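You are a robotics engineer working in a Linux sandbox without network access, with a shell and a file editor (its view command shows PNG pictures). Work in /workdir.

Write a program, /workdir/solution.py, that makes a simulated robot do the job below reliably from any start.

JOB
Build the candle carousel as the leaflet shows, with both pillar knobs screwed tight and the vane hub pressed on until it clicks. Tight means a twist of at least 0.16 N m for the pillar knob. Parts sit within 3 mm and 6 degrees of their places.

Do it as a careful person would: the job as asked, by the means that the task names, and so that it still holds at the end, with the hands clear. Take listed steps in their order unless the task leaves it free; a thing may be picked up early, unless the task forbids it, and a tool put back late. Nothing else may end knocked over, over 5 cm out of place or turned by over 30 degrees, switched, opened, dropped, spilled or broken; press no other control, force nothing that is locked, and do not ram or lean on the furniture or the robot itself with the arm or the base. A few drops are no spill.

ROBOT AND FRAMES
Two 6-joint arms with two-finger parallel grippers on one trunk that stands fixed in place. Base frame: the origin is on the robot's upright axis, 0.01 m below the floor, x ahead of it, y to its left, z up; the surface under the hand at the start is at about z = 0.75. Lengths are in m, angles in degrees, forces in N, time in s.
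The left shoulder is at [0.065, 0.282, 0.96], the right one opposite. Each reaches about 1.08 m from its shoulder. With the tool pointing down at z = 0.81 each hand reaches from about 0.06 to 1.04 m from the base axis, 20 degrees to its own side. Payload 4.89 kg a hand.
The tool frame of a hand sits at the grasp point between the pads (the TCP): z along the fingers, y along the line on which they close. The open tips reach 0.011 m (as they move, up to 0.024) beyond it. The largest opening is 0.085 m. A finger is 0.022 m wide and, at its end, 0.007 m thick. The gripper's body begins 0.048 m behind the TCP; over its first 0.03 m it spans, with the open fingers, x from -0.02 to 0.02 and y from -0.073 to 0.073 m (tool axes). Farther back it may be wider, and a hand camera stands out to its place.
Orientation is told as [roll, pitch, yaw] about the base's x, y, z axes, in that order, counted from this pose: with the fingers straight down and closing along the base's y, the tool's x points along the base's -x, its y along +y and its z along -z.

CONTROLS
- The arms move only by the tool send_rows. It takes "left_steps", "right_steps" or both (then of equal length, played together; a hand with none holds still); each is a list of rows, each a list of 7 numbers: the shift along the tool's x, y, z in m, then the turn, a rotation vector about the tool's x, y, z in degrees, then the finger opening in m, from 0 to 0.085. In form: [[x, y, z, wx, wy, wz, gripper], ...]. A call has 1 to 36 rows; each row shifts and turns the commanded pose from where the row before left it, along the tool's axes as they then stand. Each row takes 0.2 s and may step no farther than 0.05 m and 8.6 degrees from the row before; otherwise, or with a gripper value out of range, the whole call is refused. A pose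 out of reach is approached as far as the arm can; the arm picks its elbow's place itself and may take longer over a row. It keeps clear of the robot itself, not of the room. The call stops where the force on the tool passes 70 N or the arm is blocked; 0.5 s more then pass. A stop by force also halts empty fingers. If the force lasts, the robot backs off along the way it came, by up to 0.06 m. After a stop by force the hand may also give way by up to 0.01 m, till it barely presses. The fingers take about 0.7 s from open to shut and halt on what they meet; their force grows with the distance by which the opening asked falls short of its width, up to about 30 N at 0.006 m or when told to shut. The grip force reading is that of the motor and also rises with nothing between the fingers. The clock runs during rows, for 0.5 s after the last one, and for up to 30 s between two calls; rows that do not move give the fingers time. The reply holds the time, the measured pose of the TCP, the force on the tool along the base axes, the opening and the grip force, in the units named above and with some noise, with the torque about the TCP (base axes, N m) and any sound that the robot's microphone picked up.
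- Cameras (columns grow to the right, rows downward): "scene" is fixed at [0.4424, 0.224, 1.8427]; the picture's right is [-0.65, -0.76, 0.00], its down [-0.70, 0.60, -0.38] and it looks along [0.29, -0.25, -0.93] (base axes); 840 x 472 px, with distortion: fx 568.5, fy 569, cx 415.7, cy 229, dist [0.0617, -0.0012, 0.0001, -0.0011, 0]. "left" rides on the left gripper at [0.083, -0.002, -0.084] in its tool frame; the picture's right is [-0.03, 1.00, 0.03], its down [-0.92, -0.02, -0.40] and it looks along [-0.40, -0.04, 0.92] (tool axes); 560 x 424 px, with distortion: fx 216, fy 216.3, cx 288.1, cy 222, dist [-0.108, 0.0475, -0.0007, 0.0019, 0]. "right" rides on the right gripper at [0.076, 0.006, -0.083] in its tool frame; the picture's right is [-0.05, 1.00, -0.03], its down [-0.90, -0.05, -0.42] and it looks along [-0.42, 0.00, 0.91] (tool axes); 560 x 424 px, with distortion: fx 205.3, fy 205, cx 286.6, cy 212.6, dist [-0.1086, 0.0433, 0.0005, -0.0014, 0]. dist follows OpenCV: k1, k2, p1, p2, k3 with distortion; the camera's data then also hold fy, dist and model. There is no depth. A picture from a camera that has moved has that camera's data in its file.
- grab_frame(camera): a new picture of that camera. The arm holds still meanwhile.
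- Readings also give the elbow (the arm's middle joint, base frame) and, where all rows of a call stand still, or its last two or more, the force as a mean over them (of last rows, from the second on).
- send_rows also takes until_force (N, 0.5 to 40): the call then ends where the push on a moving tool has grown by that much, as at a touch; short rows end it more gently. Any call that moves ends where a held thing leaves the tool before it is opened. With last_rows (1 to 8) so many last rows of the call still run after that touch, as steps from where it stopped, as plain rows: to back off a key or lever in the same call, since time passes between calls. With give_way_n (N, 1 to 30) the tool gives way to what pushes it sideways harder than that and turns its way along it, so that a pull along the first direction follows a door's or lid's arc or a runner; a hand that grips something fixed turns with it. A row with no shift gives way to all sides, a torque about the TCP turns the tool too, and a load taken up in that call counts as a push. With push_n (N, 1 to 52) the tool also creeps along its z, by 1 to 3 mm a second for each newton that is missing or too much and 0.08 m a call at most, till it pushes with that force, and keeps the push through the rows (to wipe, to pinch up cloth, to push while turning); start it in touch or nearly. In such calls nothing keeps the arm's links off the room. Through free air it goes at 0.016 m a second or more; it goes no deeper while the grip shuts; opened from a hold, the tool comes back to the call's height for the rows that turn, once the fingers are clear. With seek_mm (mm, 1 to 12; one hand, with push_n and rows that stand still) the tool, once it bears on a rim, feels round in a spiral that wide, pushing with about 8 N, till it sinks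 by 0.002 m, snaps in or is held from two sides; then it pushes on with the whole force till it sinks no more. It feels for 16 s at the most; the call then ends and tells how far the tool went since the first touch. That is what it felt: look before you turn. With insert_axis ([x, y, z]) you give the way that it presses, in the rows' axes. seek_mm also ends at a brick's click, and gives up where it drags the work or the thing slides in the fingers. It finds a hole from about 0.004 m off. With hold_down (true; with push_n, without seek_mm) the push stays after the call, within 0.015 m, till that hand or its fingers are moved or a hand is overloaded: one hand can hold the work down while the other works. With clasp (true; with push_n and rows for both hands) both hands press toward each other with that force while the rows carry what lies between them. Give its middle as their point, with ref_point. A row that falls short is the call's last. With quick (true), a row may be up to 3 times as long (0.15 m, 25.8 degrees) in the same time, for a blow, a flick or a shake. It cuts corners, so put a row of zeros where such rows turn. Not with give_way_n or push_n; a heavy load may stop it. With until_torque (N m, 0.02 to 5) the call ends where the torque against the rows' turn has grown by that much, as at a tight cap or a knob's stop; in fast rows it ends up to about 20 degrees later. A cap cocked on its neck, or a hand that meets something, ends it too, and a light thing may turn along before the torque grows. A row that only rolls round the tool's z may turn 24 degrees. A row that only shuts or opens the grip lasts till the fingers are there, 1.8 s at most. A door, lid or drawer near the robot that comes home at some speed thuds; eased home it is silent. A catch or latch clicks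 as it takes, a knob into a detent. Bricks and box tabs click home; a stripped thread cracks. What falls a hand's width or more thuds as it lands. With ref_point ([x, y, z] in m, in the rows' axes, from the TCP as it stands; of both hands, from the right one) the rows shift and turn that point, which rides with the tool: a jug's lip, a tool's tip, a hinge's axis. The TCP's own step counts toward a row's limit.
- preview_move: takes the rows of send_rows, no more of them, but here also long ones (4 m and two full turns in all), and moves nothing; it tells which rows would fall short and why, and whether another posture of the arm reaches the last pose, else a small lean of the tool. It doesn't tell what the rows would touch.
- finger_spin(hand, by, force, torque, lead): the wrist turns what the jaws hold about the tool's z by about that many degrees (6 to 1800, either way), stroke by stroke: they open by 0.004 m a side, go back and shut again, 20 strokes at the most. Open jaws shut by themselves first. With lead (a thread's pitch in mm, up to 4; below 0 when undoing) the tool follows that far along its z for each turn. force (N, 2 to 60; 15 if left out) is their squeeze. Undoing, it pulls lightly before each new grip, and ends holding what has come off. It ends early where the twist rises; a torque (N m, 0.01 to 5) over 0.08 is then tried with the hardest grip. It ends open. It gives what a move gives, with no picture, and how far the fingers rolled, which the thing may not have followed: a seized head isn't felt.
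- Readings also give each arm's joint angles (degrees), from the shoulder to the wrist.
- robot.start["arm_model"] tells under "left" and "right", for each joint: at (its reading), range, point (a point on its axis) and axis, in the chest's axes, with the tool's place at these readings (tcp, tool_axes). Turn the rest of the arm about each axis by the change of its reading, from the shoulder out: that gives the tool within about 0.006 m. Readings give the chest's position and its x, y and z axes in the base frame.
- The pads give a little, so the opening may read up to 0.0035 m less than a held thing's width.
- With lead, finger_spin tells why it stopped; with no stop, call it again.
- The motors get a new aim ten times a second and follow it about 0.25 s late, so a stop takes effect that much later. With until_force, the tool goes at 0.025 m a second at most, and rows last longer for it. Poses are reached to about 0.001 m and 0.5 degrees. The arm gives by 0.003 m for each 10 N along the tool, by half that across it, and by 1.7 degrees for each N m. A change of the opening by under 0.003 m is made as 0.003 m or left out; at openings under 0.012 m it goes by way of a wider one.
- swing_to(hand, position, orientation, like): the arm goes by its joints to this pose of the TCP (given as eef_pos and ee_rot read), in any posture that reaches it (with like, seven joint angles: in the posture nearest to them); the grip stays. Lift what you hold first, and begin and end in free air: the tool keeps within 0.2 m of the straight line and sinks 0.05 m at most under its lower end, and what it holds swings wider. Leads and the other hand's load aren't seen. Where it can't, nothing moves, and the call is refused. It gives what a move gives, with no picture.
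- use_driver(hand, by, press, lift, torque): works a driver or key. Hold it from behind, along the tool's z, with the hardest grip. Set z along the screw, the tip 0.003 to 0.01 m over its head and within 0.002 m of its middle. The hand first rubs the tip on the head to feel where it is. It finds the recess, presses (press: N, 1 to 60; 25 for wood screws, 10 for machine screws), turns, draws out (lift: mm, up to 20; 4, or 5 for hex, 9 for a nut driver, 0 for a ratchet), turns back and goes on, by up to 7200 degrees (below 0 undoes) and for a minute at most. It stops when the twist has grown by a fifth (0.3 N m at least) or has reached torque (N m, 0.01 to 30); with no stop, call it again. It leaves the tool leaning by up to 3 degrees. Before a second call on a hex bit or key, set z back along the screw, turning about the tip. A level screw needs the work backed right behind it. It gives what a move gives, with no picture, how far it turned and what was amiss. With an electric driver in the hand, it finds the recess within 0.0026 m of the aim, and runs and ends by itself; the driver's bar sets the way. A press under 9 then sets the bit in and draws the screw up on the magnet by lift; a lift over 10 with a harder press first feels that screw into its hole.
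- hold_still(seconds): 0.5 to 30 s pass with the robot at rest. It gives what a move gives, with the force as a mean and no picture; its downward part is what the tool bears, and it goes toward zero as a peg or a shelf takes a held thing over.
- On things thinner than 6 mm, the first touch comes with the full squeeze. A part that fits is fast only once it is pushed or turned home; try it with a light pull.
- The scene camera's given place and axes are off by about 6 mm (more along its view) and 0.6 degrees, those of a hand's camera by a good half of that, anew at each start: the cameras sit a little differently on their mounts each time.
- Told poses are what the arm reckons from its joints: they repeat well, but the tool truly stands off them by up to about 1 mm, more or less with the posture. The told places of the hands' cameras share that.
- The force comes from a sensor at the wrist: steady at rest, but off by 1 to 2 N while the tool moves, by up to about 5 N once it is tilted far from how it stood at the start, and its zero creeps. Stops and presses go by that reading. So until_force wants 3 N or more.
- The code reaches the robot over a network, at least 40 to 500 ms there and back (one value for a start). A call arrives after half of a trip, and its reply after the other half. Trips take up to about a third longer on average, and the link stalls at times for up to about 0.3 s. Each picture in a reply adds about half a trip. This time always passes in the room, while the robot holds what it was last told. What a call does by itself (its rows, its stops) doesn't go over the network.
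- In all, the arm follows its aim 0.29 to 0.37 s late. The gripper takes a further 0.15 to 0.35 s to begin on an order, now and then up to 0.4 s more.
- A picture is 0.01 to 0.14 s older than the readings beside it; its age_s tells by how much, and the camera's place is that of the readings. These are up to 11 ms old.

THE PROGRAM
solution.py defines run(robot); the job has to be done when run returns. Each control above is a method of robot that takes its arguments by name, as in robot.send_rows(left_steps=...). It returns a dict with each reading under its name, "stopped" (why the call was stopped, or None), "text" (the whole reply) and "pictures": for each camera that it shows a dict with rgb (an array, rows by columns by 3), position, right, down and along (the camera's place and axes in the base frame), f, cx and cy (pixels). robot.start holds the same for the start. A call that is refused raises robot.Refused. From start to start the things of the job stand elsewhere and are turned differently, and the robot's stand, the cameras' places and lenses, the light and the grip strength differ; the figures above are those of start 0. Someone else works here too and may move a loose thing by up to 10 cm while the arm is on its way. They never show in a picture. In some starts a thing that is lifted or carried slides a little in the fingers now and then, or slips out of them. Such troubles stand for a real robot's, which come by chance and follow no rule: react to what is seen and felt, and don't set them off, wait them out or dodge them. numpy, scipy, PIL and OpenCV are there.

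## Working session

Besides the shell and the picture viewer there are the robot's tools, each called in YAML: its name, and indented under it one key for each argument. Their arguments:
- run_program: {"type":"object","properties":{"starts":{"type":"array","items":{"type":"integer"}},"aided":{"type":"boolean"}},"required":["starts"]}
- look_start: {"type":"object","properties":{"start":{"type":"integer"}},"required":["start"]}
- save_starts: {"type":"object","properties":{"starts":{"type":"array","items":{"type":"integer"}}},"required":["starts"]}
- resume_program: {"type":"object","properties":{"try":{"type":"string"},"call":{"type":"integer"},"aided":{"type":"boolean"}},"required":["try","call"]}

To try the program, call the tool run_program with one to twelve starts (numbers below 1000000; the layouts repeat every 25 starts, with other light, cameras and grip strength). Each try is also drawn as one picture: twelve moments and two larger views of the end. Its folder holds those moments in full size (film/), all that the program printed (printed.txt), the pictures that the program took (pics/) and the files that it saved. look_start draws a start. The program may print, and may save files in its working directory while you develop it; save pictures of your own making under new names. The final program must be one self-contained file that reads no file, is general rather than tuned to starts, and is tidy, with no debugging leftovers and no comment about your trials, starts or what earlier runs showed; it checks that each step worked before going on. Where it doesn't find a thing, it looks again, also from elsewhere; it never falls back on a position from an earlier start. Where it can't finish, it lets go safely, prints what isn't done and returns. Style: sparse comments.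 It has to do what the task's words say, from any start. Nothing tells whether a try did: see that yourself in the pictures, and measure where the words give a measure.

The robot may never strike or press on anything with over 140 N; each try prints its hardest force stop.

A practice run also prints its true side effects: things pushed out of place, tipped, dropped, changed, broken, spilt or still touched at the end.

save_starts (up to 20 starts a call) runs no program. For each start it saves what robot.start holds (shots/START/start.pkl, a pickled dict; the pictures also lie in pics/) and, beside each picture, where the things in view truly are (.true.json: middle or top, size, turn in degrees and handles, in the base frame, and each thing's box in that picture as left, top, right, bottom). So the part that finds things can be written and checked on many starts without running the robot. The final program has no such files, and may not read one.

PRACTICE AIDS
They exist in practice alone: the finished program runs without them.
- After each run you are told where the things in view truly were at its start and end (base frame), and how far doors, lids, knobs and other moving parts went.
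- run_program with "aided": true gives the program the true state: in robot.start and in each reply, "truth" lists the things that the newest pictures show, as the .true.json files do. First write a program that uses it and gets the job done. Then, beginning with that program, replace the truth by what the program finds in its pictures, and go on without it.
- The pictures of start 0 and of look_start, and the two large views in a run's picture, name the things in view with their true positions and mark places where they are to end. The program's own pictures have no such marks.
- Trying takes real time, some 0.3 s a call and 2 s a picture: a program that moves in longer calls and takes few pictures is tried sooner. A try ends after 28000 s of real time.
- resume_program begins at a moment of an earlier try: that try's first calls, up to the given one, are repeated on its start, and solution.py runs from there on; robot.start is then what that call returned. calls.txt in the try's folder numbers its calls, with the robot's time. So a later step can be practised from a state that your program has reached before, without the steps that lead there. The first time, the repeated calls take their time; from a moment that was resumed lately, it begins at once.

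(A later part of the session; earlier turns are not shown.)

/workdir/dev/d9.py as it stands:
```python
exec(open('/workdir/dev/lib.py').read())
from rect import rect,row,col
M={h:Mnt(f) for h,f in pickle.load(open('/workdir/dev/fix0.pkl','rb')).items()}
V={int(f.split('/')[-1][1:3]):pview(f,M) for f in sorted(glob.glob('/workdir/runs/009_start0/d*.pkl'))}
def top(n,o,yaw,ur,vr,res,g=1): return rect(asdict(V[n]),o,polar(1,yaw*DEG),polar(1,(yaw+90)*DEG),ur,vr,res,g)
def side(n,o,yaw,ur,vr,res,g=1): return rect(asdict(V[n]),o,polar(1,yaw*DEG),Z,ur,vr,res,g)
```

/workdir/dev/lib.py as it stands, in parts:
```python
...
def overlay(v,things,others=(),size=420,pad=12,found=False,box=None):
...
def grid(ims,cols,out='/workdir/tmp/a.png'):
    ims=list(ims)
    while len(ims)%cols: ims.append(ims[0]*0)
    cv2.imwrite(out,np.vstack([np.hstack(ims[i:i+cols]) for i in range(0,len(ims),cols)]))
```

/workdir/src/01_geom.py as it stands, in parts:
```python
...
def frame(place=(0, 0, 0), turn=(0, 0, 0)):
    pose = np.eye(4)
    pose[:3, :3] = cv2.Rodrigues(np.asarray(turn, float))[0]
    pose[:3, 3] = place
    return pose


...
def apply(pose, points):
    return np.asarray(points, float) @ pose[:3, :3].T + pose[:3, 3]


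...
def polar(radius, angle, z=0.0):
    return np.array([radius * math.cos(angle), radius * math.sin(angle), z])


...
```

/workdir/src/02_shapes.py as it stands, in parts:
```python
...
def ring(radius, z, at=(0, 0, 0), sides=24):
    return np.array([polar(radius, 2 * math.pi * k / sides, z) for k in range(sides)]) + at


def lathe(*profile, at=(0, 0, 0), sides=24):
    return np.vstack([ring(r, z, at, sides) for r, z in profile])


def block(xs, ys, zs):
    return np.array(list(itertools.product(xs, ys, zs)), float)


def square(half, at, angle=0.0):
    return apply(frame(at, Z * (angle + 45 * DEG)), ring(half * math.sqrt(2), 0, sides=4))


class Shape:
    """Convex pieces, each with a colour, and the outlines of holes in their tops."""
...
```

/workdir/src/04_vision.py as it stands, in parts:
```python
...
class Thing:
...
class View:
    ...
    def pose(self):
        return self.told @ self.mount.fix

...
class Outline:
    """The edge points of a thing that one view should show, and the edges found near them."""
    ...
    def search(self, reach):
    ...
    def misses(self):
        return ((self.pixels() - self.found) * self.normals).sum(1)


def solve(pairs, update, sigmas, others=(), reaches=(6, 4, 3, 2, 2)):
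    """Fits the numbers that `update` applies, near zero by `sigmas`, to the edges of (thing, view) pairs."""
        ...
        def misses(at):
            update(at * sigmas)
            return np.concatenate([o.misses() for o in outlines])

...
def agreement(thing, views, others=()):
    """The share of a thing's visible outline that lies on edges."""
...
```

View /workdir/tmp/a.png

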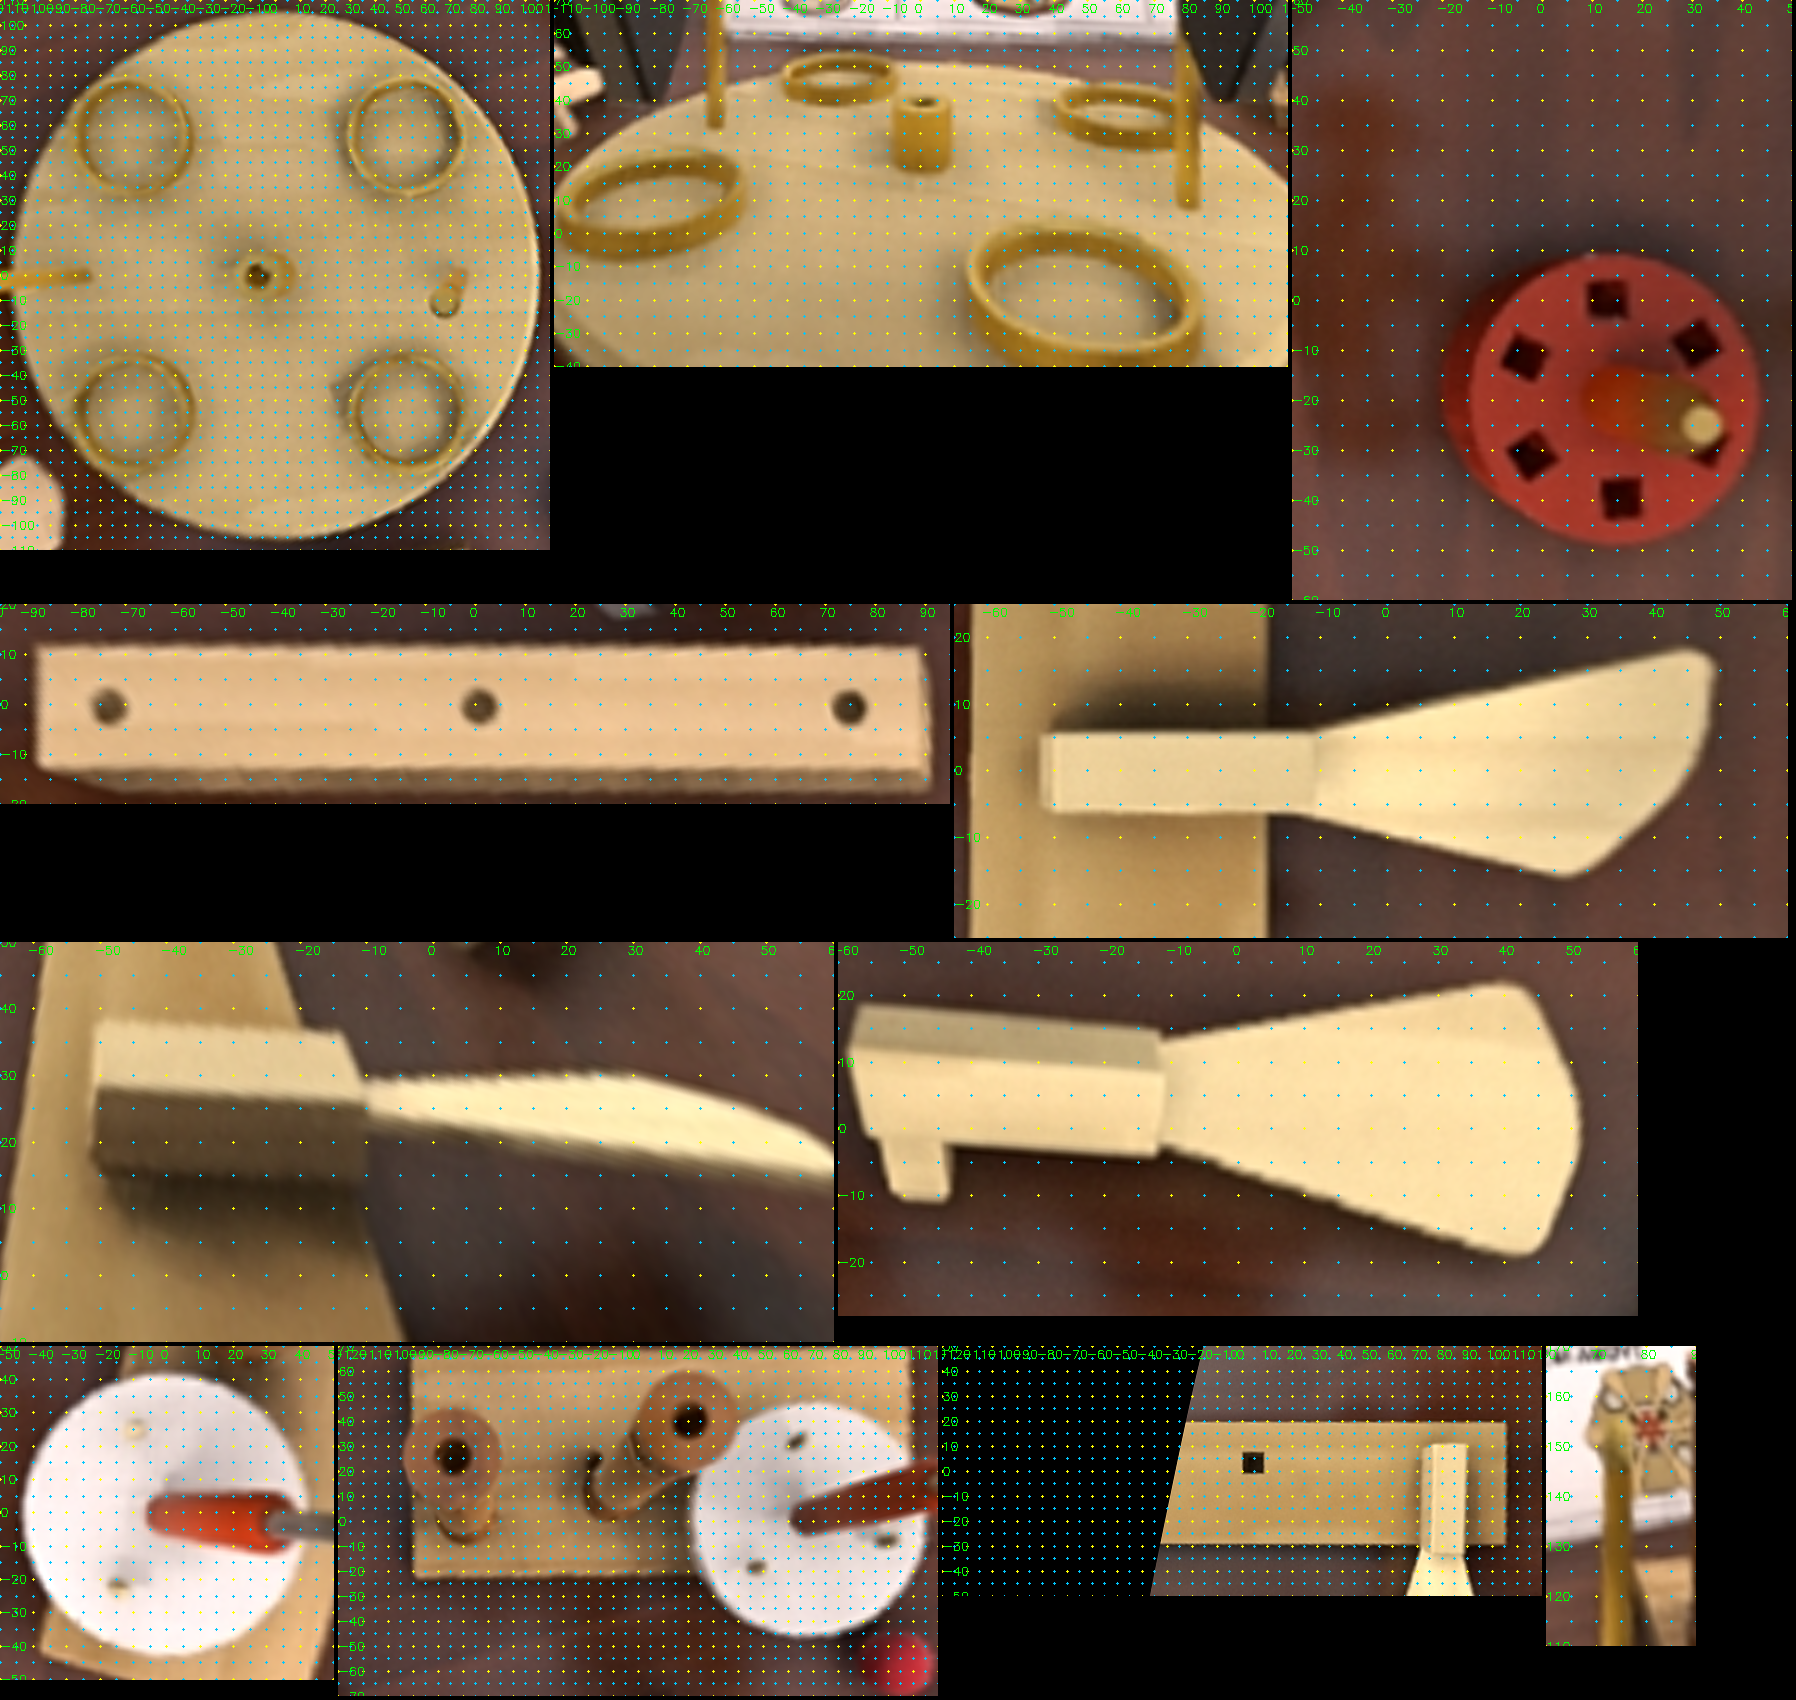

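```bash
cd /workdir/dev; cat > dims.py <<'E'
exec(open('d9.py').read())
SHAPES={'x':None}
def dimfit(name,build,P,insts,reaches=(5,4,3,2,2,2,2),sig=2.0):
    keys=list(P); p0=np.array([P[k] for k in keys],float); p=p0.copy()
    mk=lambda p:build(type('P',(),dict(zip(keys,p))))
    feat=lambda s:np.c_[s.points/MM,abs(s.tangents)*2,(s.faces[0]+s.faces[1])*2]
    T=[Thing('x',pose) for pose,_,_ in insts]
    for reach in reaches:
        S=mk(p); OL=[]
        for t,(_,vs,sg) in zip(T,insts):
            t.shape=S
            for n in vs:
                o=Outline(t,V[n],[u for u in T if u.shape])
                if len(o.points)>5: o.search(reach); o.idx=cKDTree(np.c_[S.points,S.tangents]).query(np.c_[o.points,o.tangents])[1]; OL.append(o)
        res=lambda:np.concatenate([o.misses() for o in OL]); m=res(); J=[]; F=feat(S)
        for e in np.eye(len(p)):
            S2=mk(p+.03*e); tree=cKDTree(feat(S2))
            for o in OL:
                d=S2.points[tree.query(F[o.idx])[1]]-S.points[o.idx]; d-=o.tangents*(d*o.tangents).sum(1)[:,None]; d[norm(d,axis=1)>.12*MM]=0; o.points=S.points[o.idx]+d
            J.append((res()-m)/.03*sig)
        for o in OL: o.points=S.points[o.idx]
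        def mv(pose,d): return frame(pose[:3,3]+d[:3],d[3:])@frame(-pose[:3,3])@pose
        for t,(_,_,sg) in zip(T,insts):
            b=t.pose
            for e in np.diag(sg): t.pose=mv(b,e*.01); J.append((res()-m)/.01)
            t.pose=b
        J=np.array(J).T; st=np.concatenate([o.strength for o in OL]); step=np.zeros(J.shape[1]); x=np.r_[(p-p0)/sig,np.zeros(6*len(T))]
        for sc in(1,.5,.3,.2,.2):
            W=J.T*(st/(1+((m+J@step)/(sc*reach))**2)); step=-np.linalg.solve(W@J+np.eye(len(x)),W@m+x)
        p+=step[:len(p)]*sig
        for i,(t,(_,_,sg)) in enumerate(zip(T,insts)): t.pose=mv(t.pose,step[len(p)+6*i:][:6]*sg)
    S=mk(p); print(name,{k:round(float(v),2) for k,v in zip(keys,p)})
    for t,(_,vs,_) in zip(T,insts): t.shape=S; print('   ',t.place,Rotation.from_matrix(t.pose[:3,:3]).as_euler('xyz',degrees=True).round(1),round(agreement(t,[V[n] for n in vs]),2))
    return T
FL=np.array([.003,.003,0,0,0,.05]); RD=np.array([.003,.003,0,0,0,0]); FR=np.array([.003]*3+[.1]*3)
def pz(x,y,z=0,yaw=0,roll=0,pitch=0): return frame([x,y,.7498+z],Z*yaw*DEG)@frame(turn=Y*pitch*DEG)@frame(turn=X*roll*DEG)
def base(p):
    cups=[(a*p.cx,b*p.cy,0) for a in(1,-1) for b in(1,-1)]
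    return Shape([('w',lathe((p.R,p.h-4),(p.R,p.h-p.bv),(p.R-1.5,p.h),sides=72)),('b',lathe((p.br,p.h),(p.br,p.bh)))]+[('b',lathe((p.co,p.h),(p.co,p.ch),at=c)) for c in cups]+[('b',lathe((p.rr,p.h),(p.rr,p.rs),(p.rt,p.rh),at=(s*p.rx,0,0),sides=12)) for s in(1,-1)],[ring(p.ci,p.ch,c) for c in cups]+[ring(p.bi,p.bh)])
def hub(p): return Shape([('r',lathe((p.R,0),(p.R,p.h),sides=36)),('b',lathe((p.fr,p.h),(p.fr,p.fs),(p.ft,p.fh)))],[square(p.s,polar(p.hr,k*60*DEG,p.h),k*60*DEG) for k in range(6)])
def bar(p): return Shape([('w',block((-p.l,p.l),(-p.w,p.w),(0,p.h)))],[ring(r,p.h,(x,0,0),12) for x,r in((-p.x,p.r),(0,p.r0),(p.x,p.r))])
def vane(p):
    bl=np.vstack([block([x],(-w,w),(-p.t,p.t)) for x,w in((p.x1,p.w0),(p.xa,p.wa),(p.xb,p.wb),(p.xc,p.wc))])
    return Shape([('w',block((p.x0,p.x1),(-p.w,p.w),(0,p.h))),('w',np.vstack([square(p.ps,(0,0,0)),square(p.ps,(0,0,-p.pl+2)),square(p.pt,(0,0,-p.pl))])),('w',apply(frame((0,0,p.bz),X*p.a*3*DEG),bl))])
def turn(p): return Shape([('w',lathe((p.R,p.h-6),(p.R,p.h),sides=48)),('r',lathe((p.s0,p.h),(p.s1,p.sm),(p.s2,p.sh))),('s',lathe((p.sp,p.sh),(p.sp,p.ts),(1,p.top),sides=12))]+[('b',lathe((p.pr,p.h),(p.pr,p.ph-2.5),(p.pt,p.ph),at=polar(p.px,k*120*DEG),sides=12)) for k in range(3)])
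def knob(p): return Shape([('r',lathe((p.r0,0),(p.r1,5.5),(p.r2,11),(p.r3,16),(p.r4,19.5),(p.r5,p.h)))])
def tree(p): return Shape([('b',lathe((p.t,0),(p.t,p.a))),('g',lathe((p.ra,p.a),(p.ra2,p.b))),('g',lathe((p.rb,p.b),(p.rb2,p.c))),('g',lathe((p.rc,p.c),(p.rt,p.h)))])
def snow(p): return Shape([('b',lathe((p.t,0),(p.t,p.a))),('w',lathe((p.r0,p.a),(p.r1,20),(p.r2,25),(p.r3,31),(p.r4,37))),('w',lathe((5,37),(p.r5,40.5),(p.r6,45),(p.r7,49.5),(5,p.b))),('k',lathe((p.br,p.b),(p.br,p.b+1.5))),('k',lathe((p.hr,p.b+1.5),(p.hr,p.h)))])
def pillar(p): return Shape([('b',lathe((p.R,0),(p.R,p.a),(9.5,p.a+3))),('b',lathe((p.r,p.a+3),(p.rm,56),(p.r,p.h-p.a-3))),('b',lathe((9.5,p.h-p.a-3),(p.R,p.h-p.a),(p.R,p.h)))],[ring(p.i,p.h,sides=12)])
def rack(p): return Shape([('w',block((p.x0,p.x1),(-p.l,p.l),(0,p.h)))],[square(p.s,(0,k*p.d,p.h)) for k in(-1,0,1)])
if __name__=='__main__':
  ims=[]; sm=range(51,69)
  def D(name,b,P,insts,show,**k):
    T=dimfit(name,b,P,insts,**k)
    for i,n in show: ims.append(overlay(V[n],[T[i]],size=360))
  D('base',base,dict(R=105,h=20,bv=2,br=8.5,bh=38,co=23,ci=20.5,ch=27,cx=53,cy=53,rr=3,rs=150,rt=1,rh=156,rx=74),[(pz(.814,0,0,-112),[*range(10,19),*range(28,37)],FL)],[(0,15),(0,17)])
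  D('hub',hub,dict(R=29,h=16,fr=6,fs=33,ft=3.5,fh=38,s=4,hr=20),[(pz(.7145,-.2395,0,34),range(51,56),FL)],[(0,52),(0,55)])
  D('bar',bar,dict(l=88,w=12,h=12,x=74,r=3.7,r0=3.7),[(pz(.686,.061,0,-101),[*range(1,10),*range(19,28)],FL)],[(0,1)])
  mid=frame((-.046,0,-.003))
  D('vane',vane,dict(x0=-5.5,x1=34.5,w=6,h=12,ps=3.6,pt=2.8,pl=11,t=1.2,w0=7,xa=87,wa=21,xb=93,wb=18,xc=97.5,wc=6,bz=6,a=35/3),[(pz(.753,.45,.007,-86,-35,4)@mid,range(37,44),FR),(pz(.893,.326,.022,0,0,3)@mid,range(44,51),FR)],[(0,37),(0,38),(0,41),(0,43),(1,45),(1,49)],reaches=(8,6,5,4,3,3,2,2,2))
  D('turn',turn,dict(R=42,h=28,s0=6,s1=7,sm=80,s2=7,sh=108,sp=2.5,ts=153,top=158,pr=2.3,ph=39,pt=1,px=27),[(pz(.871,-.291,.012,-6),range(62,69),FL)],[(0,63),(0,67),(0,68)])
  D('knob',knob,dict(r0=9.5,r1=13,r2=13,r3=11.3,r4=8,r5=3.5,h=22),[(pz(.6353,-.3437),[51,54,56,57,58],RD),(pz(.804,-.322),[59,61,68,51,52],RD)],[(0,56),(0,58)])
  D('tree',tree,dict(t=10.5,a=16,ra=12.5,ra2=7,b=30,rb=10,rb2=4.5,c=44,rc=6.7,rt=.6,h=60),[(pz(.745,-.362),[54,56,58,59,60,61],RD),(pz(.803,-.23),[51,52,55,68],RD)],[(0,59),(1,55)])
  D('snow',snow,dict(t=10.5,a=15,r0=8.5,r1=11.5,r2=12,r3=10.5,r4=5,r5=8,r6=8.8,r7=7.5,b=52,br=9,hr=5,h=60),[(pz(.79,-.451),[56,58,59,60,61],RD)],[(0,59)])
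  D('pillar',pillar,dict(R=12,a=8,r=9.7,rm=10,h=112,i=4),[(pz(.913,-.175,.012),range(62,69),RD),(pz(.904,-.233,.012),range(64,69),RD)],[(0,67)])
  grid(ims,5)
E
python3 dims.py
```

```text
Traceback (most recent call last):
  File "/workdir/dev/dims.py", line 56, in <module>
    D('base',base,dict(R=105,h=20,bv=2,br=8.5,bh=38,co=23,ci=20.5,ch=27,cx=53,cy=53,rr=3,rs=150,rt=1,rh=156,rx=74),[(pz(.814,0,0,-112),[*range(10,19),*range(28,37)],FL)],[(0,15),(0,17)])
    ~^^^^^^^^^^^^^^^^^^^^^^^^^^^^^^^^^^^^^^^^^^^^^^^^^^^^^^^^^^^^^^^^^^^^^^^^^^^^^^^^^^^^^^^^^^^^^^^^^^^^^^^^^^^^^^^^^^^^^^^^^^^^^^^^^^^^^^^^^^^^^^^^^^^^^^^^^^^^^^^^^^^^^^^^^^^^^^^^^^^^^
  File "/workdir/dev/dims.py", line 54, in D
    T=dimfit(name,b,P,insts,**k)
  File "/workdir/dev/dims.py", line 9, in dimfit
    S=mk(p); OL=[]
  File "/workdir/dev/dims.py", line 5, in <lambda>
    mk=lambda p:build(type('P',(),dict(zip(keys,p))))
                ~~~~~^^^^^^^^^^^^^^^^^^^^^^^^^^^^^^^^
  File "/workdir/dev/dims.py", line 39, in base
    return Shape([('w',lathe((p.R,p.h-4),(p.R,p.h-p.bv),(p.R-1.5,p.h),sides=72)),('b',lathe((p.br,p.h),(p.br,p.bh)))]+[('b',lathe((p.co,p.h),(p.co,p.ch),at=c)) for c in cups]+[('b',lathe((p.rr,p.h),(p.rr,p.rs),(p.rt,p.rh),at=(s*p.rx,0,0),sides=12)) for s in(1,-1)],[ring(p.ci,p.ch,c) for c in cups]+[ring(p.bi,p.bh)])
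                                                                                                                                                                                                                                                                                                                 ^^^^
AttributeError: type object 'P' has no attribute 'bi'. Did you mean: 'bh'?
```

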